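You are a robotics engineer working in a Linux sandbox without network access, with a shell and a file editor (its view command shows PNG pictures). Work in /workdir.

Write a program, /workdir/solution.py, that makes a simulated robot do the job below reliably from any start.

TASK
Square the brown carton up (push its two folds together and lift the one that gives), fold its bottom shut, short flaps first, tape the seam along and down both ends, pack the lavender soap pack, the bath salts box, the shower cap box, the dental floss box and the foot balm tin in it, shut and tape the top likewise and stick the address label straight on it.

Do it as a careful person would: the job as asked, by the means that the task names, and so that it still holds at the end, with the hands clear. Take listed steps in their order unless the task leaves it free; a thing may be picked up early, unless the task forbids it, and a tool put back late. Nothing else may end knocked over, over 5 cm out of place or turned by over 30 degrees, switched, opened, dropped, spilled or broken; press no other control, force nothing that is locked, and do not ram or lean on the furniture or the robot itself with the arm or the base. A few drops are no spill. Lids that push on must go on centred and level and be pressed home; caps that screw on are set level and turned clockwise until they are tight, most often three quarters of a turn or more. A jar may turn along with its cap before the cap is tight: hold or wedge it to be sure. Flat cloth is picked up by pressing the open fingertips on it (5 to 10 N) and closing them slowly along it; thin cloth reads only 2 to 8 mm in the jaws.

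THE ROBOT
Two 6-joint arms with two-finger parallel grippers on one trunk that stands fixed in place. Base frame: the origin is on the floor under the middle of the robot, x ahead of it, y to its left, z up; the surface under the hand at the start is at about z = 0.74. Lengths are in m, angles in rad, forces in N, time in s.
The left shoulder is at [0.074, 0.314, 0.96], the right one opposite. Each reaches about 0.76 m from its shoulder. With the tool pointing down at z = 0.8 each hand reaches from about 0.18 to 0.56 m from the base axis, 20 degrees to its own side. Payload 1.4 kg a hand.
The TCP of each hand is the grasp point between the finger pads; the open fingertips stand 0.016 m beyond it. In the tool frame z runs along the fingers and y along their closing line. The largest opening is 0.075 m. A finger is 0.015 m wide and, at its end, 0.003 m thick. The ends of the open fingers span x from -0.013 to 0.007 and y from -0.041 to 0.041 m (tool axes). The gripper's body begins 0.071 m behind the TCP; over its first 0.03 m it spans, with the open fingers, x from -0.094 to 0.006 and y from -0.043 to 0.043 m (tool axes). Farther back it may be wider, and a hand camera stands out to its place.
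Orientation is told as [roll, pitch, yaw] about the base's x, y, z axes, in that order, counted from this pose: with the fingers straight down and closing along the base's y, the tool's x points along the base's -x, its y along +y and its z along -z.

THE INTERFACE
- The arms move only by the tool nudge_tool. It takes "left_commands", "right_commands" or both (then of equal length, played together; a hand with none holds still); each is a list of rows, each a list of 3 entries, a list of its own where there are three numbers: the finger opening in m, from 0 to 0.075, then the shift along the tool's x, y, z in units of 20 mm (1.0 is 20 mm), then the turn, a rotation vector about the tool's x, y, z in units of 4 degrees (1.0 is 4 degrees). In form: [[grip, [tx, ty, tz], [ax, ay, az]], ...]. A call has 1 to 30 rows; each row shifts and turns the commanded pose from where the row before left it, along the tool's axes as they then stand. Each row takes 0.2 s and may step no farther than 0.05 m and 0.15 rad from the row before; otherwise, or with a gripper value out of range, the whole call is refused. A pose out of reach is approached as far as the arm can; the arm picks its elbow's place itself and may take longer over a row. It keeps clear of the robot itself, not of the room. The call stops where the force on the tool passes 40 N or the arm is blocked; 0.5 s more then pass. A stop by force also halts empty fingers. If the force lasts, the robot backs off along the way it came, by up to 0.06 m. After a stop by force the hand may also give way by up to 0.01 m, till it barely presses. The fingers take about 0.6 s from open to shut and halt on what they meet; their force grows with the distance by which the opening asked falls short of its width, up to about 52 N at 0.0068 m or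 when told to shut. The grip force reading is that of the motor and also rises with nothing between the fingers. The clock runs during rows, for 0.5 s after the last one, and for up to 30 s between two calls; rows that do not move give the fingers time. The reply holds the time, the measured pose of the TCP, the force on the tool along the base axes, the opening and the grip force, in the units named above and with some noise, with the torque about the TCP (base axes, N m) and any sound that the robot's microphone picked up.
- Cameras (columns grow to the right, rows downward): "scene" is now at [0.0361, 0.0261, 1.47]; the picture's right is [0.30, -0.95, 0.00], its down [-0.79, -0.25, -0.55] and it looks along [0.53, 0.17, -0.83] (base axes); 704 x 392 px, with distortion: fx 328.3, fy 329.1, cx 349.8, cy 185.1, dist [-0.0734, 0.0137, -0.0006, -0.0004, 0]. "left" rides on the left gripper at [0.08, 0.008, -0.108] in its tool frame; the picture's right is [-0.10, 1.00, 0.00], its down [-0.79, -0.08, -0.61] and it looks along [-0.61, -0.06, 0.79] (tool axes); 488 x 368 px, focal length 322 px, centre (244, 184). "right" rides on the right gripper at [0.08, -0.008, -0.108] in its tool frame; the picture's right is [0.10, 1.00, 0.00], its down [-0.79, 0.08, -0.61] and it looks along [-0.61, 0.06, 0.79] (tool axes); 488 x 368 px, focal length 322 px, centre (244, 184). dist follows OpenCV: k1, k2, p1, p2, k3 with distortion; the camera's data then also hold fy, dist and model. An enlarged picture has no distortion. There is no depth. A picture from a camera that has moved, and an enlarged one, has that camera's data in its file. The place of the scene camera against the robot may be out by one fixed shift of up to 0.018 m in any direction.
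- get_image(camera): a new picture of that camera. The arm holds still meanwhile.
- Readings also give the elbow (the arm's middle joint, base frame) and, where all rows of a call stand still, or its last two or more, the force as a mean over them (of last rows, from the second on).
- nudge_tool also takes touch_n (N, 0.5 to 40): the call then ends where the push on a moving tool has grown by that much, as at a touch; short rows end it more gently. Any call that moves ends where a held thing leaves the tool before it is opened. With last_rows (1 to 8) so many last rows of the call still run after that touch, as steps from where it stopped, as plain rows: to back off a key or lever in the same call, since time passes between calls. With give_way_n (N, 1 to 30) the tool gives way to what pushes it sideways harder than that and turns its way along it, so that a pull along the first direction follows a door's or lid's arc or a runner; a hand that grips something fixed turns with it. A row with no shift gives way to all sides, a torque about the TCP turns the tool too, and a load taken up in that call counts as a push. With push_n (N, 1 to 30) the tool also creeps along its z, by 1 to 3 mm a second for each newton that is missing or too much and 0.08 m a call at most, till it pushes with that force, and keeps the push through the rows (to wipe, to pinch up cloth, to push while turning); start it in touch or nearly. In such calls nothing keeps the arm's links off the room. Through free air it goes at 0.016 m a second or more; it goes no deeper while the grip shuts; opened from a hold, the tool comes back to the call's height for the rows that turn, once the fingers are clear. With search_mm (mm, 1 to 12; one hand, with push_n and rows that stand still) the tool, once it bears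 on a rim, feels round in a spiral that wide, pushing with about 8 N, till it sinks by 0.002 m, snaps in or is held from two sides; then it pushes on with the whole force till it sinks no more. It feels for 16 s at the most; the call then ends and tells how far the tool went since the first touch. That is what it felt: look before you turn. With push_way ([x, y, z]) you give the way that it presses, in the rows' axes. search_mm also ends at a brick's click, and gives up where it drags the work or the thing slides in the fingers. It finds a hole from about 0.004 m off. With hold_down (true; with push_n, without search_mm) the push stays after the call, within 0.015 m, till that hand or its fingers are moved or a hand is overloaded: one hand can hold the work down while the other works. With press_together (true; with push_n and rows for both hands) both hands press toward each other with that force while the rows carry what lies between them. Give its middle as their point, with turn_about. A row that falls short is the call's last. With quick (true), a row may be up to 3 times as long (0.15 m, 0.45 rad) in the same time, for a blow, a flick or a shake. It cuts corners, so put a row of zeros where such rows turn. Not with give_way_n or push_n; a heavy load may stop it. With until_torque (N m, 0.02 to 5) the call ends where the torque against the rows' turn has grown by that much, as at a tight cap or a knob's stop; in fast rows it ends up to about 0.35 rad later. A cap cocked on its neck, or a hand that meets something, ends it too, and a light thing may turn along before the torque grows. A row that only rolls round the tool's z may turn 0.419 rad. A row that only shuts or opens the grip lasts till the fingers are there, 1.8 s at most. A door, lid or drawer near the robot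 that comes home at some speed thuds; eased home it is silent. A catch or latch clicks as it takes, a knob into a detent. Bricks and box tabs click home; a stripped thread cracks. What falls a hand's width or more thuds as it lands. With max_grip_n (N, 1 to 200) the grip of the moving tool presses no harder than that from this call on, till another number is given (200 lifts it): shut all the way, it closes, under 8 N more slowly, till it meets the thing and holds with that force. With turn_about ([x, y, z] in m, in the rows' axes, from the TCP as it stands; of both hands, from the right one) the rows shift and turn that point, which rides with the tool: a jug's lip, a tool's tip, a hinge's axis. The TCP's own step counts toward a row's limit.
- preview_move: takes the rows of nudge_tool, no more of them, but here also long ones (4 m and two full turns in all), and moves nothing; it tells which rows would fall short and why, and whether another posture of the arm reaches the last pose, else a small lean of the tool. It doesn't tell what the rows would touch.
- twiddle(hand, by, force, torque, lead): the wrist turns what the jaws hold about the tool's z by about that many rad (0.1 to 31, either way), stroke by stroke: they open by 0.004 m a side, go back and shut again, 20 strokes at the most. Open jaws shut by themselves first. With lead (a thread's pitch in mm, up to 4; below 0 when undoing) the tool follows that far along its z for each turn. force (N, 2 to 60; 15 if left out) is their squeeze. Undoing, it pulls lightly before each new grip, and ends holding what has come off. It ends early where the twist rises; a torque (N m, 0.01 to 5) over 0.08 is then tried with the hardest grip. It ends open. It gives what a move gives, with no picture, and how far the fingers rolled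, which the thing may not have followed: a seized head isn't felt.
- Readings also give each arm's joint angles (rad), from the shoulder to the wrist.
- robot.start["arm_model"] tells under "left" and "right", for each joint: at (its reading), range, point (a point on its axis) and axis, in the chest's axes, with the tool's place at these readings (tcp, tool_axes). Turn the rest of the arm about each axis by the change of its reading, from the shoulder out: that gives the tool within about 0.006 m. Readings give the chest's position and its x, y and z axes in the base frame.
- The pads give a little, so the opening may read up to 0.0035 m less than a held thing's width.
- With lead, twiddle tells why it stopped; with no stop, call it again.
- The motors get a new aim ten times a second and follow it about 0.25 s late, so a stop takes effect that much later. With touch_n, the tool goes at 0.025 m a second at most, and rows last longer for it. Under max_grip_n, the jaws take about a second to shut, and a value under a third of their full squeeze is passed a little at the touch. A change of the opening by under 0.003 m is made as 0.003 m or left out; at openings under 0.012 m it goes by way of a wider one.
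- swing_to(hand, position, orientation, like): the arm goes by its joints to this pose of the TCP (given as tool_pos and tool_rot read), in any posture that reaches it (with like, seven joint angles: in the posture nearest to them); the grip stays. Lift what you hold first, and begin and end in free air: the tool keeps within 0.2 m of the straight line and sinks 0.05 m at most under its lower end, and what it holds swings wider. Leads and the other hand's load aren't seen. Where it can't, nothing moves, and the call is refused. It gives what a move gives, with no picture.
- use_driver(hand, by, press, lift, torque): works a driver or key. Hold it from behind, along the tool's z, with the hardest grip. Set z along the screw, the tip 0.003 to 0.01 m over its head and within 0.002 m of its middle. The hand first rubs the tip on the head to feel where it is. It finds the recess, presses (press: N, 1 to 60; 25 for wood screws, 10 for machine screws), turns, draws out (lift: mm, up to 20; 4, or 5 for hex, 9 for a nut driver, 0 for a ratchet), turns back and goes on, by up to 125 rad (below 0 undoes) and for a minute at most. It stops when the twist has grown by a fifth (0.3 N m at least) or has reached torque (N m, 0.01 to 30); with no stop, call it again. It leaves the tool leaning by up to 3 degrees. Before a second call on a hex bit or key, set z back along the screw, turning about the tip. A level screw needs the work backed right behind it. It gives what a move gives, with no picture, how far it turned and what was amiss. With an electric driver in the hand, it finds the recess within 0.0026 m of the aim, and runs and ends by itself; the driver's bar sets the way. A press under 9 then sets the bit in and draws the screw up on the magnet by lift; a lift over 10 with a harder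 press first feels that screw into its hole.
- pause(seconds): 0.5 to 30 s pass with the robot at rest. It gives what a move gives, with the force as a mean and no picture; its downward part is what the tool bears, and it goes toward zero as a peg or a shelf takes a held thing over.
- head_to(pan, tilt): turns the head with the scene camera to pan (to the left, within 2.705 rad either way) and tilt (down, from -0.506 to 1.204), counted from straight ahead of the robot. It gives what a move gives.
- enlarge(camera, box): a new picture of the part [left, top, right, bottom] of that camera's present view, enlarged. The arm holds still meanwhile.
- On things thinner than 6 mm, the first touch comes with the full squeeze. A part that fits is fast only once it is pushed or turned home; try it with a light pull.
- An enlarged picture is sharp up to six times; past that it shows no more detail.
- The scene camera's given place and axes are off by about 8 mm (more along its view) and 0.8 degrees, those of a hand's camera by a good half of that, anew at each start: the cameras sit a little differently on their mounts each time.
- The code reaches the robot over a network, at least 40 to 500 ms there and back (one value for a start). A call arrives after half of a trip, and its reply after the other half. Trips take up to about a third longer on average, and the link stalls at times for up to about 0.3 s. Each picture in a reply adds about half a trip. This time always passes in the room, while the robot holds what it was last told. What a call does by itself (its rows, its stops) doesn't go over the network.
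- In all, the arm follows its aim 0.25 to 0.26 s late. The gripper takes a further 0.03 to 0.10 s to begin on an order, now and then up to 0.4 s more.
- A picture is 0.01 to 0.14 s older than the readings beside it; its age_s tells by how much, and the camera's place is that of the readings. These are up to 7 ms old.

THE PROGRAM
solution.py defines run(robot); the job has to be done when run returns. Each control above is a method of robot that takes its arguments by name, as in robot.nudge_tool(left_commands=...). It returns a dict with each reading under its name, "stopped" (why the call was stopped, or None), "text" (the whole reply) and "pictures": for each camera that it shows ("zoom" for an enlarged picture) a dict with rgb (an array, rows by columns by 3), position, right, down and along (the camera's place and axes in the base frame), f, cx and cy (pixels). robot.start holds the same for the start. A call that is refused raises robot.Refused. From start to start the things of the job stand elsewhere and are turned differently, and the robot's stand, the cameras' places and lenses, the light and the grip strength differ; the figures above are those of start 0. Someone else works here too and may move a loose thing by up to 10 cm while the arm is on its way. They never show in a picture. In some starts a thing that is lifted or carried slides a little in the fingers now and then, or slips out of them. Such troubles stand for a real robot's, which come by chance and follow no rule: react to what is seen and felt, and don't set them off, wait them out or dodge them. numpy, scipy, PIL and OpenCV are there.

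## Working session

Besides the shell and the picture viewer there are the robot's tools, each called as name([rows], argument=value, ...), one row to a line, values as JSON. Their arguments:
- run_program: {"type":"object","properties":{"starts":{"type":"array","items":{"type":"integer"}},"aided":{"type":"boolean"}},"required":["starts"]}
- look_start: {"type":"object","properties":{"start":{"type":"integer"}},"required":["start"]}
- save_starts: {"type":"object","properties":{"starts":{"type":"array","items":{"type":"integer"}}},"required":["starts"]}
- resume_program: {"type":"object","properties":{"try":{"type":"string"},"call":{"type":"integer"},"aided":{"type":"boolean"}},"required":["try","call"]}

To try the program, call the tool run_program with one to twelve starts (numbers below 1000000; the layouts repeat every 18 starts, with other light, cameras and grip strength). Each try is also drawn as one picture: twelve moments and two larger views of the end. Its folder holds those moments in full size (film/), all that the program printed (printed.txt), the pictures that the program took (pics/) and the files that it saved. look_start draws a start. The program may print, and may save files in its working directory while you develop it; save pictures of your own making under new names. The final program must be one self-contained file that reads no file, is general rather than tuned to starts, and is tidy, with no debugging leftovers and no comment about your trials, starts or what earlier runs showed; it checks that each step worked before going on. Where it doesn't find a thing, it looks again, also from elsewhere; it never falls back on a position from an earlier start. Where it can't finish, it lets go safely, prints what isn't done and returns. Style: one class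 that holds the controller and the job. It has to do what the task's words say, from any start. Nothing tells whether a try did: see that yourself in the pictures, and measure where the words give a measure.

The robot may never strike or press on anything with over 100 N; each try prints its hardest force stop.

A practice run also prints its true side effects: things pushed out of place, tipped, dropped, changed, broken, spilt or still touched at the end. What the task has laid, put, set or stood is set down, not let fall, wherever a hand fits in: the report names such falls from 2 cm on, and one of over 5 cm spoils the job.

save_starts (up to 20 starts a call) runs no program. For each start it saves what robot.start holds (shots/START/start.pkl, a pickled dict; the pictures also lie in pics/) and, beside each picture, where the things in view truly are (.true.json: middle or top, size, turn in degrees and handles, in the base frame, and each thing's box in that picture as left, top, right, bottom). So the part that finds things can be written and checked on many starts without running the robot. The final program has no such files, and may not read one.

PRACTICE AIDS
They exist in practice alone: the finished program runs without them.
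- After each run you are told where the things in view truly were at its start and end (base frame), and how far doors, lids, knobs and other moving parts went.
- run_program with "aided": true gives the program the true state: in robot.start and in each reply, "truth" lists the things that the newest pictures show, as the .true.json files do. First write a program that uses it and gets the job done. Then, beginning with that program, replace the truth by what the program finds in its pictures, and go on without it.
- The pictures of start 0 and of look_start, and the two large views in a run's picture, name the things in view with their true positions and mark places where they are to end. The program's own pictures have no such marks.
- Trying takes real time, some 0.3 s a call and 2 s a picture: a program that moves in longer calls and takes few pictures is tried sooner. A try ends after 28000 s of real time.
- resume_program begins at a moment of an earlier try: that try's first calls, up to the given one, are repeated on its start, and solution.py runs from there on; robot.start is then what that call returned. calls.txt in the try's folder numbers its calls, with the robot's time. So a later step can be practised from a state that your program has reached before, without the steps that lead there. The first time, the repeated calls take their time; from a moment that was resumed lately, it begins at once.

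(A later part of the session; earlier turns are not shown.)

```bash
cd /workdir && wc -l src/*.py && cat e.py && cat mk.sh
```

```text
   628 src/a_head.py
   279 src/b_motion.py
   175 src/c_finding.py
   215 src/c_vision.py
   243 src/d_square.py
    95 src/e_fold.py
   297 src/e_move.py
   213 src/f_tape.py
   111 src/g_pack.py
    85 src/h_label.py
    51 src/w_job.py
    85 src/x_dev.py
  2477 total
TRIES=4;QUIET=2
def run(robot): s=go(robot)
#!/bin/bash
# mk.sh e.py [run tag]  : with run+tag embeds that saved state and prints the call to resume from
cd /workdir; cat src/[a-w]_*.py src/x_dev.py "$1" > solution.py
if [ -n "$2" ]; then python3 - "$2" "$3" <<'PY'
import sys,glob,base64,pickle,re
d=glob.glob('/workdir/runs/'+sys.argv[1]+'*')[0];f=glob.glob(d+'/**/'+sys.argv[2]+'.pkl',recursive=True)[0];b=open(f,'rb').read()
open('/workdir/solution.py','a').write('\nSTATE=%r\n'%base64.b64encode(b))
c=pickle.loads(b)['_clock'];print(d,c,[l.strip()[:70] for l in open(d+'/calls.txt') if 'pause' in l and any(abs(float(x)-c)<.8 for x in re.findall(r'\d+\.\d+',l))])
PY
fi
python3 -m py_compile solution.py
```

```bash
cd /workdir && cat src/a_head.py
```

```text
from contextlib import suppress
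from functools import partial

import cv2
import numpy as np
from scipy.optimize import least_squares
from scipy.sparse.csgraph import dijkstra
from scipy.spatial.transform import Rotation

X, Y, Z = np.eye(3)
DEG = np.pi / 180
TABLE = 0.74
SIDE = {'left': 1, 'right': -1}
HANDS = tuple(SIDE)
OTHER = {'left': 'right', 'right': 'left'}
DOWN = np.diag([-1.0, 1.0, -1.0])

# Arm: link lengths, joint ranges, joint stiffness and the lead that overcomes each joint's friction.
UPPER_ARM, FOREARM, FOREARM_BEND = 0.264, np.hypot(0.245, 0.06), np.arctan2(0.06, 0.245)
WRIST_DROP, WRIST_TO_TCP = 0.074, np.array([0.044, 0.0, 0.1663])
Q_MIN = np.array([-2.583, -1.536, 0.035, -1.536, 0.035, -2.059])
Q_MAX = np.array([3.019, 2.059, 3.054, 1.536, 3.107, 2.059])
STIFFNESS = np.array([80.0, 80.0, 80.0, 10.0, 10.0, 10.0])
FRICTION_LEAD = np.array([0.005, 0.012, 0.009, 0.010, 0.007, 0.006])
# How far the six joints and the camera's mount (place, turn) are likely to be from what is read.
ARM_ERRORS = np.array([0.016, 0.01, 0.016, 0.038, 0.02, 0.04] + [0.005] * 6)
TIP, OPEN = 0.016, 0.075

# Balls (x, y, z, radius) that fill the palm and one finger, in tool axes.
PALM = np.array([(-.044, 0, -.135, .033), (-.044, 0, -.105, .033), (-.075, 0, -.092, .02),
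                 (.08, 0, -.114, .02), (.048, 0, -.116, .012), (.02, 0, -.116, .014)]
                + [(x, y, -.072, .015) for x in (-.009, -.032, -.056, -.079) for y in (-.029, .029)])
FINGER = np.array([(x, .011, -.054, .013) for x in (-.009, -.032, -.056, -.079)]
                  + [(-.007, .008, -.033, .01), (-.026, .008, -.033, .01), (-.045, .007, -.033, .009),
                     (-.005, .003, -.014, .007), (-.018, .003, -.014, .007), (-.031, .003, -.016, .007),
                     (-.003, .002, 0, .005), (-.015, .002, 0, .005), (-.003, .001, .012, .004)])
FINGERTIPS = np.r_[35:41, 48:54]


class Trouble(Exception):
    """A step of the job did not work."""


# Geometry. Nearly all of it also works on arrays of points, angles and poses.

def vec(*values):
    return np.stack(np.broadcast_arrays(*values), -1).astype(float)


def unit(v):
    return np.asarray(v, float) / np.linalg.norm(v, axis=-1, keepdims=True)


def from_rotvec(w):
    return Rotation.from_rotvec(np.reshape(w, (-1, 3))).as_matrix().reshape(np.shape(w) + (3,))


def rotvec(R):
    return Rotation.from_matrix(R.reshape(-1, 3, 3)).as_rotvec().reshape(R.shape[:-1])


def wrap(angle, period=360):
    return (angle + period / 2) % period - period / 2


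def pose(p=(0, 0, 0), R=np.eye(3)):
    T = np.zeros(np.broadcast_shapes(np.shape(p)[:-1], R.shape[:-2]) + (4, 4))
    T[..., :3, :3], T[..., :3, 3], T[..., 3, 3] = R, p, 1
    return T


def moved(x, y, z):
    return pose(vec(x, y, z))


def spun(axis, degrees):
    return pose(R=from_rotvec(np.multiply.outer(degrees, axis) * DEG))


def flat_pose(x, y, yaw, z=TABLE):
    return moved(x, y, z) @ spun(Z, yaw)


def place(T):
    return T[..., :3, 3]


def yaw_of(T):
    return np.arctan2(T[..., 1, 0], T[..., 0, 0]) / DEG


def inv(T):
    return np.linalg.inv(T)


def apply(T, points):
    points = np.asarray(points, float)
    return points @ np.swapaxes(T[..., :3, :3], -1, -2) + (place(T) if points.ndim == 1 else place(T)[..., None, :])


def raised(T, height):
    return moved(0, 0, height) @ T


def leaning(azimuth, tilt, spin=0):
    """A tool pose with the fingertips at the origin, leaning from straight down toward an azimuth."""
    return spun(Z, azimuth) @ spun(-Y, tilt) @ pose(R=DOWN) @ spun(-Z, spin) @ moved(0, 0, -TIP)


def between(start, end, share):
    share = np.asarray(share, float)[..., None]
    w = rotvec((inv(start) @ end)[..., :3, :3])
    return pose(place(start) + share * (place(end) - place(start)), start[..., :3, :3] @ from_rotvec(share * w))


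def line(start, end, step=0.02, turn_step=0.1):
    """Poses along the straight way from start to end, without start."""
    change = inv(start) @ end
    count = np.ceil(max(np.linalg.norm(place(change)) / step, np.linalg.norm(rotvec(change[:3, :3])) / turn_step, 1))
    return between(start, end, np.arange(1, count + 1) / count)


def joined(*ways):
    """One way (..., poses, 4, 4) out of several, one after the other."""
    ways = [way[None] if way.ndim == 2 else way for way in ways]
    front = np.broadcast_shapes(*(way.shape[:-3] for way in ways))
    return np.concatenate([np.broadcast_to(way, front + way.shape[-3:]) for way in ways], -3)


def chain(hand, q):
    """Points on the joint axes, the axes, the TCP and the tool axes for joint angles (..., 6)."""
    side, q = SIDE[hand], np.asarray(q, float)
    q0, q1, q2, q3, q4, q5 = (q[..., i, None] for i in range(6))
    out = np.cos(q0) * X - side * np.sin(q0) * Y
    across = np.cross(Z, out)

    def risen(angle):
        return np.sin(angle) * out + np.cos(angle) * Z

    base = vec(0.06, 0.3 * side, 0.96) + 0 * out
    shoulder = base + 0.02 * out
    elbow = shoulder + UPPER_ARM * risen(q1)
    knuckle = elbow + FOREARM * risen(q1 + q2 - FOREARM_BEND)
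    up, ahead = risen(q1 + q2 + q3 - np.pi), risen(q1 + q2 + q3 - np.pi / 2)
    wrist = knuckle - WRIST_DROP * up
    yaw, roll = side * (q4 - np.pi / 2), side * q5
    back = np.cos(yaw) * up - np.sin(yaw) * across
    beside = np.cos(yaw) * across + np.sin(yaw) * up
    R = np.stack([-np.cos(roll) * ahead - np.sin(roll) * beside,
                  np.cos(roll) * beside - np.sin(roll) * ahead, -back], -1)
    points = np.stack([base, shoulder, elbow, knuckle, wrist, wrist], -2)
    axes = np.stack([-side * Z + 0 * out, across, across, across, side * ahead, side * back], -2)
    return points, axes, wrist + R @ WRIST_TO_TCP, R


def forward(hand, q):
    return pose(*chain(hand, q)[2:])


def inverse(hand, T):
    """Joint angles for tool poses (..., 4, 4) and their least margin to a limit (below 0: out of reach)."""
    side, R = SIDE[hand], T[..., :3, :3]
    d = T[..., :3, 3] - R @ WRIST_TO_TCP - vec(0.06, 0.3 * side, 0.96)
    azimuth = np.arctan2(d[..., 1], d[..., 0])
    out = np.cos(azimuth)[..., None] * X + np.sin(azimuth)[..., None] * Y
    across = np.cross(Z, out)
    back = -R[..., 2]
    pitch = np.arctan2((back * out).sum(-1), back[..., 2])
    yaw = -np.arcsin(np.clip((back * across).sum(-1), -1, 1))
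    roll = np.arctan2(-(R[..., 0] * across).sum(-1), (R[..., 1] * across).sum(-1))
    r = np.hypot(d[..., 0], d[..., 1]) - 0.02 + WRIST_DROP * np.sin(pitch)
    z = d[..., 2] + WRIST_DROP * np.cos(pitch)
    cosine = (r * r + z * z - UPPER_ARM ** 2 - FOREARM ** 2) / (2 * UPPER_ARM * FOREARM)
    bend = np.arccos(np.clip(cosine, -1, 1))
    q1 = np.arctan2(r, z) - np.arctan2(FOREARM * np.sin(bend), UPPER_ARM + FOREARM * np.cos(bend))
    q2 = bend + FOREARM_BEND
    wrist = wrap(pitch - q1 - q2 + np.pi, 2 * np.pi)
    q = np.stack([-side * azimuth, q1, q2, wrist, np.pi / 2 + side * yaw, side * roll], -1)
    margin = np.minimum(np.minimum(q - Q_MIN, Q_MAX - q).min(-1), bend - 0.25)
    return q, margin - np.maximum(np.abs(cosine) - 1, 0)


def bend_for(hand, q, push):
    """How far the joints give under a push: a force, then its place on the tool, then a moment."""
    if push is None:
        return 0
    points, axes, tcp, R = chain(hand, q)
    size = push.shape[-1]
    at = tcp + (R @ (Z * TIP if size == 3 else push[..., 3:6])[..., None])[..., 0]
    torques = (np.cross(axes, at[..., None, :] - points) * push[..., None, :3]).sum(-1)
    return (torques + ((axes * push[..., None, 6:]).sum(-1) if size == 9 else 0)) / STIFFNESS


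def arm_balls(hand, q, opening, extra=None):
    """Centres (..., n, 3) and radii of the balls that fill an arm and what it holds."""
    points, axes, tcp, R = chain(hand, q)
    shoulder, elbow, knuckle, wrist = (points[..., i, :] for i in range(1, 5))
    along = unit(knuckle - elbow)
    above = np.cos(FOREARM_BEND) * np.cross(along, axes[..., 2, :]) + np.sin(FOREARM_BEND) * along
    root, ahead = elbow + 0.06 * above, axes[..., 4, :] * SIDE[hand]
    balls = [(shoulder + (elbow - shoulder) * t, .045) for t in (.3, .55, .8, 1)]
    balls += [(root + (knuckle - root) * t, r)
              for t, r in ((.1, .048), (.3, .043), (.5, .04), (.7, .037), (.85, .037), (1, .042))]
    balls += [(wrist + .062 * ahead, .042), (wrist + .05 * ahead + .04 * unit(knuckle - wrist), .04),
              (wrist, .036), (wrist + .03 * ahead, .036)]
    finger = FINGER + vec(0, opening / 2, 0, 0)
    local = np.vstack([PALM, finger, finger * vec(1, -1, 1, 1)] + ([] if extra is None else [extra]))
    centres = tcp[..., None, :] + local[:, :3] @ np.swapaxes(R, -1, -2)
    return (np.concatenate([np.stack([c for c, _ in balls], -2), centres], -2),
            np.r_[[r for _, r in balls], local[:, 3]])


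def ball_gap(centres, radii, others, sizes):
    a, b = centres.astype(np.float32), np.swapaxes(others, -1, -2).astype(np.float32)
    gaps = a @ (-2 * b)
    gaps += np.einsum('...i,...i', a, a)[..., None]
    gaps += np.einsum('...ij,...ij->...j', b, b)[..., None, :] + 1e-6
    np.sqrt(gaps, out=gaps)
    gaps -= (radii[:, None] + sizes).astype(np.float32)
    return gaps.reshape(gaps.shape[:-2] + (-1,)).min(-1)


def block(low, high, T=np.eye(4)):
    """An obstacle: the pose of its middle and its half sizes."""
    low, high = vec(*low), vec(*high)
    return T @ pose((low + high) / 2), (high - low) / 2


def block_distance(obstacle, points):
    T, half = (np.asarray(part, np.float32) for part in obstacle)
    turn = np.swapaxes(T[..., :3, :3], -1, -2)
    local = turn @ np.swapaxes(np.asarray(points, np.float32), -1, -2) - turn @ T[..., :3, 3:]
    x, y, z = (np.abs(local[..., i, :]) - half[i] for i in range(3))
    outside = np.sqrt(np.maximum(x, 0) ** 2 + np.maximum(y, 0) ** 2 + np.maximum(z, 0) ** 2)
    return outside + np.minimum(np.maximum(np.maximum(x, y), z), 0)


CORNERS = np.array([(x, y, z) for x in (-1, 1) for y in (-1, 1) for z in (-1, 1)], float)
# The robot's own trunk: the plate that bears the arms, and the head's mast.
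PLATE, MAST = block((-0.2, -0.41, 0.855), (0.15, 0.41, 0.895)), block((-0.1, -0.05, 0.89), (0.05, 0.05, 1.55))
# The robot refuses any command that takes these balls round a hand into these parts of its trunk.
GUARDS = np.array([(-0.025, 0, -0.05, 0.094), (0.086, 0, -0.117, 0.045)])
GUARDED = [block((-0.2, -0.418, 0.792), (0.151, 0.418, 0.852))] + [block((0.015, y - 0.045, 0.85), (0.105, y + 0.045, 0.963))
                                                                   for y in (-0.3, 0.3)]

# Carton: inner length and width, card thickness, and for long and short flaps the hinge's distance from the middle.
# Its frame lies in its middle: x along the long walls, z toward the end that is worked on.
# The shear is the angle between the front wall and the left one: 2 degrees when flat, 90 when square.
LENGTH, WIDTH, CARD, FLAP = 0.22, 0.15, 0.0035, 0.076
HINGE, SLOT, FLAT = (0.0503, 0.0461), 0.003, 2.0
OVERBEND, SLIDING = 135.0, 8.0
TOUCH, FOLD_FORCE, FOLD_OPENING, GRIP_DEPTH = 0.057, 3.7, 0.062, 0.027
FOLDING_RANGES = [(52, 65), (12, 32)] * 2
FRONT, RIGHT, BACK, LEFT = range(4)
UPPER, LOWER = range(2)


def wall_frame(shear, wall):
    """The middle of a wall's inner face: x along the wall, y inward."""
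    if wall % 2:
        return spun(Z, 90 * wall - 90) @ moved(LENGTH / 2, 0, 0) @ spun(Z, shear)
    return spun(Z, 90 * wall) @ pose(-WIDTH / 2 * vec(np.cos(shear * DEG), np.sin(shear * DEG), 0))


def flap_frame(shear, wall, angle, end=UPPER):
    """The middle of a flap's hinge: x along it, z toward the flap's edge. The angle counts inward."""
    return wall_frame(shear, wall) @ spun(Y, 180 * end) @ moved(0, -CARD / 2, HINGE[wall % 2]) @ spun(-X, angle)


def carton_panels(shear, flaps=np.zeros((2, 4))):
    """The four walls, the upper flaps and the lower flaps as blocks."""
    halves = [LENGTH / 2, WIDTH / 2] * 2
    walls = [block((-half - 0.001, -CARD, -HINGE[i % 2]), (half + 0.001, 0, HINGE[i % 2]), wall_frame(shear, i))
             for i, half in enumerate(halves)]
    return walls + [block((SLOT - half, -CARD / 2, 0), (half - SLOT, CARD / 2, FLAP),
                          flap_frame(shear, i, flaps[end][i], end))
                    for end in (UPPER, LOWER) for i, half in enumerate(halves)]


def standing(x, y, yaw, tilt=90.0, lift=0.0):
    """The carton's frame when it stands on its lower flaps, or, while flat, leans at a tilt from the table."""
    height = (HINGE[0] + FLAP) * np.sin(tilt * DEG) + (CARD + WIDTH / 2 * np.sin(FLAT * DEG)) * np.cos(tilt * DEG)
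    return flat_pose(x, y, yaw, TABLE + height + lift) @ spun(X, 90 - tilt)


def lying(x, y, yaw):
    return standing(x, y, yaw, 0.0)


def carton_points(carton, shear):
    """Points spread over the walls and the straight flaps."""
    grid = vec(np.linspace(-0.5, 0.25, 4)[:, None], 0, vec(-0.126, -0.05, 0.05, 0.126)).reshape(-1, 3)
    return np.concatenate([apply(carton @ wall_frame(shear, wall), grid * ((LENGTH, WIDTH)[wall % 2], 0, 1))
                           for wall in range(4)], -2)


def corners_of(blocks):
    return np.concatenate([apply(T, CORNERS * half) for T, half in blocks], -2)


def rim_of(T, half):
    """Points on the edges of a block."""
    steps = np.linspace(-1, 1, 5)
    grid = vec(steps[:, None, None], steps[:, None], steps).reshape(-1, 3)
    return apply(T, grid[(np.abs(grid) == 1).sum(1) > 1] * half)


def seam_of(carton):
    """The middle of the upper seam: x along it, toward the end that lies away from the robot and to its right."""
    return carton @ moved(0, 0, HINGE[0] + CARD / 2) @ spun(Z, 180 * (carton[..., 0, 0] < carton[..., 1, 0]))


def folder(carton, hand, angle, first_tilt, last_tilt, gap=0.0):
    """The short flap on a hand's side at an angle, and the tool with both fingertips on its back."""
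    hinge = carton @ spun(Z, 180 * (carton[..., 1, 0] * SIDE[hand] < 0)) @ flap_frame(90.0, RIGHT, 0.0)
    tilt = first_tilt + (last_tilt - first_tilt) * np.clip((angle - 85) / 60, 0, 1)
    point = place(spun(-X, angle) @ moved(0, -0.008 - gap, TOUCH))
    return hinge @ spun(-X, angle), hinge @ pose(point) @ leaning(90, tilt) @ moved(0.003, 0, 0.006)


def glide(keys, counts):
    """Values that go straight from each key (a list of numbers) to the next, in so many steps."""
    keys = [vec(*key) for key in keys]
    keys = [key[None] if key.ndim == 1 else key for key in keys]
    keys = np.broadcast_arrays(*keys)
    parts = [a + (b - a) * np.arange(1, n + 1)[:, None] / n for a, b, n in zip(keys, keys[1:], counts) if n]
    return np.moveaxis(np.concatenate(parts, -2), -1, 0)


def rest_after(peak):
    """The angle that a flap keeps after it was bent to a peak."""
    return 0.68 * peak - 9.5


def flap_grip(along, depth, side, skew):
    """The tool in a flap's frame, with the fingertips so deep over its edge. side's sign puts the camera."""
    return moved(along, 0, FLAP - depth) @ leaning(90 + 90 * np.sign(side), skew)


# How far the hand may lean along a flap before its body meets the flap's edge.
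< truncated lines 341-344 >
....08, 7), (-1, 1), np.linspace(*SKEWS, 8))).reshape(-1, 3)


def placed(T, blocks):
    return [(T @ B, half) for B, half in blocks]


# Tape gun, lying on its side: x along the handle toward the head, z up from the table.
ROLL, ROLL_RADIUS = vec(0.036, 0.008, 0.031), 0.054
ROLLER, ROLLER_RADIUS = vec(0.1415, -0.0505, 0.031), 0.012
HANDLE_Y, HANDLE_WIDTH = -0.0178, 0.022
GUN_BLOCKS = [block((-.1535, -.029, 0), (-.03, -.007, .047)), block((-.018, -.046, 0), (.09, .062, .058)),
              block((.09, -.0625, 0), (.1535, -.015, .058))]
GUN_BALLS = np.array([(x, HANDLE_Y, .029, .02) for x in (-.138, -.11, -.08, -.05)]
                     + [(.036 + .04 * np.cos(a), .008 + .04 * np.sin(a), z, .018)
                        for a in np.arange(10) * np.pi / 5 for z in (.014, .044)]
                     + [(x, y, z, .014) for x, y in ((.1415, -.0505), (.11, -.036)) for z in (.012, .031, .048)])
# To tape with the gun, the hand takes it with the camera over the roll.
TAPING = moved(-0.036, HANDLE_Y, 0.007) @ leaning(0, 15, 180)
CARRYING_RANGES = [(-0.09, -0.055), (10, 45)]

# The roller's distance from the carton's middle on an end wall, the tape's length down it, the pitch that cuts.
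ROLLED, TAIL, LAST_TAIL, CUTTING = LENGTH / 2 + CARD + ROLLER_RADIUS, 0.05, 0.057, 66.0
# Pitches of the gun and the place where the left hand changes its hold; then the left hand's two holds.
TAPING_RANGES = [(85, 105), (65, 100), (-0.01, 0.05), (60, 90), (22, 38), (22, 38),
                 (-0.08, -0.04), (15, 50), (-0.082, 0.04), (-110, 30), (20, 55), (40, 220)]
SHUTTING, HOLD_DOWN, HOLD_OPENING = 17.0, 13.0, 0.04
# Where a lower long flap is gripped at its end; the ranges of a grip on a free edge and of the tipped carton's place.
CORNER_GRIP = 0.089
TIPPING_RANGES = [(-0.08, 0.08), (-1, 1), SKEWS, (0.3, 0.55), (-0.28, 0.15), (-120, 120)]


def pressing(surface, x, y, *lean):
    """The half open tool with its lower fingertip on a level surface."""
    T = leaning(*lean)
    return surface @ moved(x, y, 0.001 + HOLD_OPENING / 2 * np.abs(T[..., 2, 1])) @ T


def lifted(T):
    return raised(T @ moved(0, 0, -0.018), 0.012)


def carrying(along, tilt):
    """A grasp for moving the gun on the table, with the camera over the handle."""
    return moved(along, HANDLE_Y, 0.007) @ leaning(0, tilt)


def corner_grip(wall, end, height, tilt):
    """The tool at one end of a long flap, reaching in through the slot between the flaps."""
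    return flap_frame(90.0, wall, 0.0) @ flap_grip(end * CORNER_GRIP, height, end, 180 - tilt)


def roller_push(seam, along, upward):
    force = np.multiply(seam[..., :3, 0], along[..., None]) + upward[..., None] * Z
    return np.concatenate(np.broadcast_arrays(force, apply(inv(TAPING), ROLLER)), -1)


def gun_at(seam, x, z, pitch):
    """The gun with its roller's axis at x, z in the seam's plane and its head pitched down."""
    return seam @ moved(x, 0, z) @ spun(Y, pitch) @ spun(X, 90) @ pose(-ROLLER)


# The goods with their sizes, and the two rows in which they are packed: each thing's place along the carton.
GOODS = {'lavender soap pack': vec(0.075, 0.05, 0.028), 'bath salts box': vec(0.07, 0.045, 0.038),
         'shower cap box': vec(0.062, 0.045, 0.022), 'dental floss box': vec(0.05, 0.045, 0.02),
         'foot balm tin': vec(0.051, 0.051, 0.025)}
ROWS = [{'lavender soap pack': 0.048, 'bath salts box': -0.05},
        {'shower cap box': 0.066, 'dental floss box': -0.072, 'foot balm tin': -0.006}]
ROW = 0.037
# Place and tilt of the grasp; turn, lean and pitch of the thing as it is set down; where the way into the carton begins.
PACKING_RANGES = [(-0.6, 0.6), (-20, 42), (-8, 8), (0, 18), (-10, 10), (-0.07, 0.07), (-0.05, 0.02), (-35, 5), (-1, 1)]
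GOODS_GRIP = 12


def box_of(size):
    return block(size * (-0.5, -0.5, 0), size * (0.5, 0.5, 1))


def balls_of(grasp, size=None):
    """Balls, in tool axes, that fill the gun or a thing of a size."""
    balls = GUN_BALLS if size is None else vec(vec(-0.2, 0.2) * size[0], 0, size[2] / 2, 0.03)
    return np.column_stack([apply(inv(grasp), balls[:, :3]), balls[:, 3]])


def floor_of(carton):
    """The middle of the upright carton's floor: x along it, y away from the left shoulder."""
    away = ((place(carton) - vec(0.06, 0.3, 0)) * carton[..., :3, 1]).sum(-1)
    return carton @ moved(0, 0, CARD / 2 - HINGE[1]) @ spun(Z, 180 * (away < 0))


def goods_grasp(size, along, tilt):
    return moved(along * (size[0] - 0.05), 0, min(size[2] - 0.014, 0.024)) @ leaning(0, tilt) @ moved(0.002, 0, 0)


def turned_grasp(size, turn, along, tilt, step=180):
    """A grasp on one of the goods, turned about it in steps, or freely if it is round."""
    return spun(Z, turn if size[0] == size[1] else step * np.round(turn / step)) @ goods_grasp(size, along, tilt)


def way_in(carton, size, spot, shares, spin, lean, pitch, start_x, start_y, start_lean, flip):
    """The poses of one of the goods on its way from above the flaps (share 1) to its place (share 0)."""
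    turn = spun(Z, spin) @ spun(X, lean + start_lean * shares) @ spun(Y, pitch) @ spun(Z, 180 * (flip > 0))
    lift = (np.abs(turn[..., 2, :2]) * size[:2] / 2).sum(-1) + 0.185 * shares
    return floor_of(carton) @ moved(spot + start_x * shares, ROW + start_y * shares, lift) @ turn


# Address label: x along it, away from the end that sticks out of the feeder; how deep the fingers take that end.
LABEL, LABEL_DEPTH, FEEDER_TOP = vec(0.114, 0.076), 0.014, 0.075
FEEDER = [block((-0.034, -0.06, 0), (0.085, 0.06, FEEDER_TOP)), block((-0.057, -0.038, 0.07), (0, 0.038, FEEDER_TOP))]
# The hand's azimuth and side, the label's pitch as it is taken and as it is laid, and its turn on the carton.
LABELLING_RANGES = [(-80, 80), (-1, 1), (3, 30), (15, 50), (-1, 1)]


def label_place(carton, turn, azimuth):
    """Where the label goes: along the seam and mostly on the flap on the hand's side."""
    return seam_of(carton) @ spun(Z, 180 * (turn > 0)) @ moved(0, -0.028 * np.sign(azimuth), 0)


def label_grip(azimuth, side, pitch, back=0.0, height=0.0):
    """The tool at the label's free end, in the label's frame, with that end bent up by a pitch."""
    sine = np.sin(azimuth * DEG)
    tip = moved(-0.01 * np.abs(sine), -0.022 * sine, 0) @ leaning(azimuth, 90, 90 * np.sign(side)) @ moved(0.003, 0, 0)
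    return moved(LABEL_DEPTH - LABEL[0] / 2 - back, 0, height) @ spun(Y, pitch) @ tip


# The workplace, in a frame at the column's corner on the table: x into the niche, y along the column's face.
TABLE_FRONT, TABLE_LEFT, TABLE_RIGHT, TABLE_BACK = -0.325, 0.41, -0.81, 0.22
FURNITURE = [block((0, 0, -0.1), (0.7, TABLE_LEFT, 1.5)), block((-0.06, 0.28, 0.3), (0, 0.46, 1.5)),
             block((-1.5, -1.5, -1), (1, TABLE_RIGHT, 1.5)), block((TABLE_BACK, -1, 0), (0.7, 0, 0.35))]
# Its lines at table height (x + iy), with the table to their left: beyond them it is brighter (0) or warmer (1).
TABLE_LINES = [(0.01j, 0.4j, 16, 0), (0.3, 0.01, 12, 0), (TABLE_LEFT * 1j - 0.01, TABLE_LEFT * 1j - 0.31, 8, 1),
               (TABLE_FRONT + 0.4j, TABLE_FRONT - 0.8j, 16, 1), (TABLE_RIGHT * 1j - 0.3, TABLE_RIGHT * 1j + 0.4, 8, 1)]


def ring(x, y, z, radius, count=24):
    angles = np.arange(count) * 2 * np.pi / count
    return vec(x + radius * np.cos(angles), y + radius * np.sin(angles), z)


def box_points(size):
    return corners_of([box_of(size)])


def hull_of(name, size):
    """Points of the hull of one of the goods that lies so as to have a size."""
    if name != 'foot balm tin':
        return box_points(size)
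    tin = np.vstack([ring(0, 0, z * size.min(), size[0] / 2) for z in (-0.5, 0.5)])
    return (tin if size[0] == size[1] else tin[:, [0, 2, 1]]) + size[2] / 2 * Z


# How the things look: hue and its spread, saturations to try (brightnesses, for the label), points of their hull.
LOOKS = {'carton': (38, 14, (0.22, 0.3), box_points(vec(LENGTH + WIDTH + 0.002, 2 * (HINGE[0] + FLAP), 0.008))),
         'gun': (-148, 18, (0.3, 0.42), np.vstack([corners_of([block((-.151, -.028, .017), (-.025, -.008, .045))]),
                                                    ring(0.036, 0.008, 0.052, 0.036)])),
         'handle': (-148, 18, (0.3, 0.42), corners_of([block((-0.063, -0.01, 0.017), (0.063, 0.01, 0.045))])),
         'label': (0, 180, (1.25, 1.6, 2.1, 2.7), box_points(vec(*LABEL, 0)) + FEEDER_TOP * Z),
         'lavender soap pack': (-87, 30, (0.2, 0.3), None),
         'shower cap box': (-23, 26, (0.2, 0.3), None),
         'foot balm tin': (22, 15, (0.5, 0.75), None),
         'dental floss box': (124, 28, (0.2, 0.3), None),
         'bath salts box': (176, 19, (0.25, 0.4), None)}
SHAPES = {'gun': GUN_BLOCKS, 'label': FEEDER}
THINGS = [*SHAPES, *GOODS]


def colours(rgb):
    """Hue, saturation and brightness, all from the logarithms of the three channels."""
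    r, g, b = np.moveaxis(np.log(cv2.GaussianBlur(rgb, (0, 0), 0.7) + 3), -1, 0)
    tint = r - (g + b) / 2 + 0.866j * (g - b)
    return np.angle(tint, deg=True), np.abs(tint), (r + g + b) / 3


def fit_hull(picture, pixels, shape):
    """The pose on the table at which a convex shape covers some pixels, the misfit, and the share in plain view."""
    top, eye, ways = TABLE + shape[:, 2].max(), place(picture['pose']), ring(0, 0, 0, 1, 48)
    reach = on_level(picture, pixels, top) @ ways.T
    ends = pixels[reach.argmax(0)]
    outward = unit(project(picture, on_level(picture, ends, top) + 0.002 * ways) - ends)
    plain = sample(picture['clear'], ends[:, None] + outward[:, None] * vec(2, 4)[:, None]).min(1) > 0.99
    spots = np.tile(np.r_[on_level(picture, pixels, top).mean(0)[:2], 0], (360, 1))
    levers = np.column_stack([ways[:, :2], np.ones(48)])
    for scale in (1, 0.02, 0.008, 0.004, 0.002):
        points = apply(flat_pose(spots[:, 0], spots[:, 1], np.arange(360) - 180), shape) - eye
        miss = reach.max(0) - ((eye + points * (top - eye[2]) / points[..., 2:]) @ ways.T).max(1) - spots[:, 2:]
        weights = np.where(plain | (miss > 0), 1, 0.002) / (1 + (miss / scale) ** 2)
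        normal = np.einsum('ni,ij,ik->njk', weights, levers, levers) + np.diag([0.01, 0.01, 12])
        spots += np.linalg.solve(normal, ((weights * miss) @ levers - 12 * spots * Z)[..., None])[..., 0]
    misfit = (np.minimum(np.abs(miss), 0.03) * (plain | (miss > 0))).sum(1) / max(plain.sum(), 1) + np.abs(spots[:, 2]) / 2
    best = misfit.argmin()
    return flat_pose(*spots[best, :2], best - 180), misfit[best], plain.mean()


def camera_pose(picture):
    axes = Rotation.from_matrix(np.column_stack([picture[k] for k in ('right', 'down', 'along')])).as_matrix()
    return pose(picture['position'], axes)


def project(picture, points):
    """Pixels (0 is the middle of the first one) of points in the base frame."""
    p = apply(inv(picture['pose']), points)
    x, y = (p[..., i] / np.maximum(p[..., 2], 0.01) for i in (0, 1))
    return np.stack([picture['cx'] + picture['f'] * x, picture['cy'] + picture['f'] * y], -1) - 0.5


def rays(picture, pixels):
    d = (np.asarray(pixels, float) + 0.5 - (picture['cx'], picture['cy'])) / picture['f']
    return unit(np.concatenate([d, np.ones_like(d[..., :1])], -1) @ picture['pose'][:3, :3].T)


def on_level(picture, pixels, z):
    d, eye = rays(picture, pixels), picture['pose'][:3, 3]
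    return eye + d * (z - eye[2]) / d[..., 2:]


def sample(image, pixels, outside=0):
    pixels = np.asarray(pixels, np.float32)
    return cv2.remap(image, pixels[..., 0], pixels[..., 1], cv2.INTER_LINEAR, borderValue=[outside] * 4)


def silhouette(picture, blocks, scale=1):
    mask = np.zeros(np.array(picture['rgb'].shape[:2]) * scale, np.uint8)
    for T, half in blocks:
        corners = (project(picture, apply(T, CORNERS * half)) + 0.5) * scale - 0.5
        cv2.fillConvexPoly(mask, cv2.convexHull(np.clip(corners * 8, -1e6, 1e6).astype(np.int32)), 255, shift=3)
    return mask


def outline(picture, blocks, spacing=0.008):
    """Points on the outline of some blocks: the block's number, the point in it, and the outward way in the picture."""
    numbers, points, normals, pixels = [], [], [], []
    for number, (T, half) in enumerate(blocks):
        eye = apply(inv(T), picture['pose'][:3, 3])
        for axis in np.flatnonzero(half > 0.005):
            b, c = (axis + 1) % 3, (axis + 2) % 3
            for sb, sc in ((1, 1), (1, -1), (-1, 1), (-1, -1)):
                if (sb * eye[b] > half[b]) == (sc * eye[c] > half[c]):
                    continue
                local = np.zeros((int(2 * half[axis] / spacing) + 1, 3))
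                local[:, axis] = np.linspace(0.003 - half[axis], half[axis] - 0.003, len(local))
                local[:, b], local[:, c] = sb * half[b], sc * half[c]
                at = project(picture, apply(T, local))
                way = unit(at[-1] - at[0] + 1e-9)
                normal = vec(way[1], -way[0])
                normal *= np.sign(normal @ (at.mean(0) - project(picture, T[:3, 3])))
                numbers += [number] * len(local)
                points += list(local)
                normals += [normal] * len(local)
                pixels += list(at)
    numbers, points, normals, pixels = map(np.array, (numbers, points, normals, pixels))
    beyond = pixels[:, None] + normals[:, None] * vec(1.0, 2.5, 4.5)[:, None]
    keep = sample(silhouette(picture, blocks, 2), beyond * 2 + 0.5).max(1) < 128
    return numbers[keep], points[keep], normals[keep], pixels[keep]


def card_map(rgb):
    """How much each pixel looks like brown card, from 0 to 1."""
    r, g, b = np.moveaxis(cv2.GaussianBlur(rgb, (0, 0), 0.6), -1, 0)
    total = r + g + b + 6
    warmth = (r - b) / total
    hue = (g - b) / np.maximum(r - b, 1)
    return (np.clip((warmth - 0.05) / 0.07, 0, 1) * np.clip((0.36 - warmth) / 0.05, 0, 1)
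            * np.clip((0.33 - np.abs(hue - 0.55)) / 0.1, 0, 1)).astype(np.float32)


def find_edges(picture, pixels, normals, reach):
    """Looks along the normals for the place where card ends. Gives the offsets and which of them count."""
    along = np.arange(-reach - 4, reach + 4.01, 0.5)
    sideways = normals[:, ::-1] * (1, -1)
    grid = pixels[:, None] + normals[:, None] * along[:, None]
    card = sum(sample(picture['card'], grid + k * sideways[:, None]) for k in (-1.5, 0, 1.5)) / 3
    clear = sample(picture['clear'], grid)
    total, hidden = np.cumsum(card, 1), np.cumsum(clear < 0.99, 1)
    score = (2 * total[:, 8:-8] - total[:, :-16] - total[:, 16:]) / 8
    score *= hidden[:, 16:] == hidden[:, :-16]
    best = (score - 0.3 * np.abs(along[8:-8]) / (reach + 2)).argmax(1)
    rows = np.arange(len(best))
    offset = along[8:-8][best] + 0.25
    near = pixels[:, None] + normals[:, None] * (offset[:, None] + np.arange(-3, 3.01, 0.5))[..., None]
    warm = sum(sample(picture['warm'], near + k * sideways[:, None]) for k in (-1.5, 0, 1.5))
    drop = np.maximum(warm[:, :-1] - warm[:, 1:], 0) ** 2
    offset += drop @ np.arange(-2.75, 3, 0.5) / (drop.sum(1) + 1e-6)
    return offset, score[rows, best] > 0.5
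```

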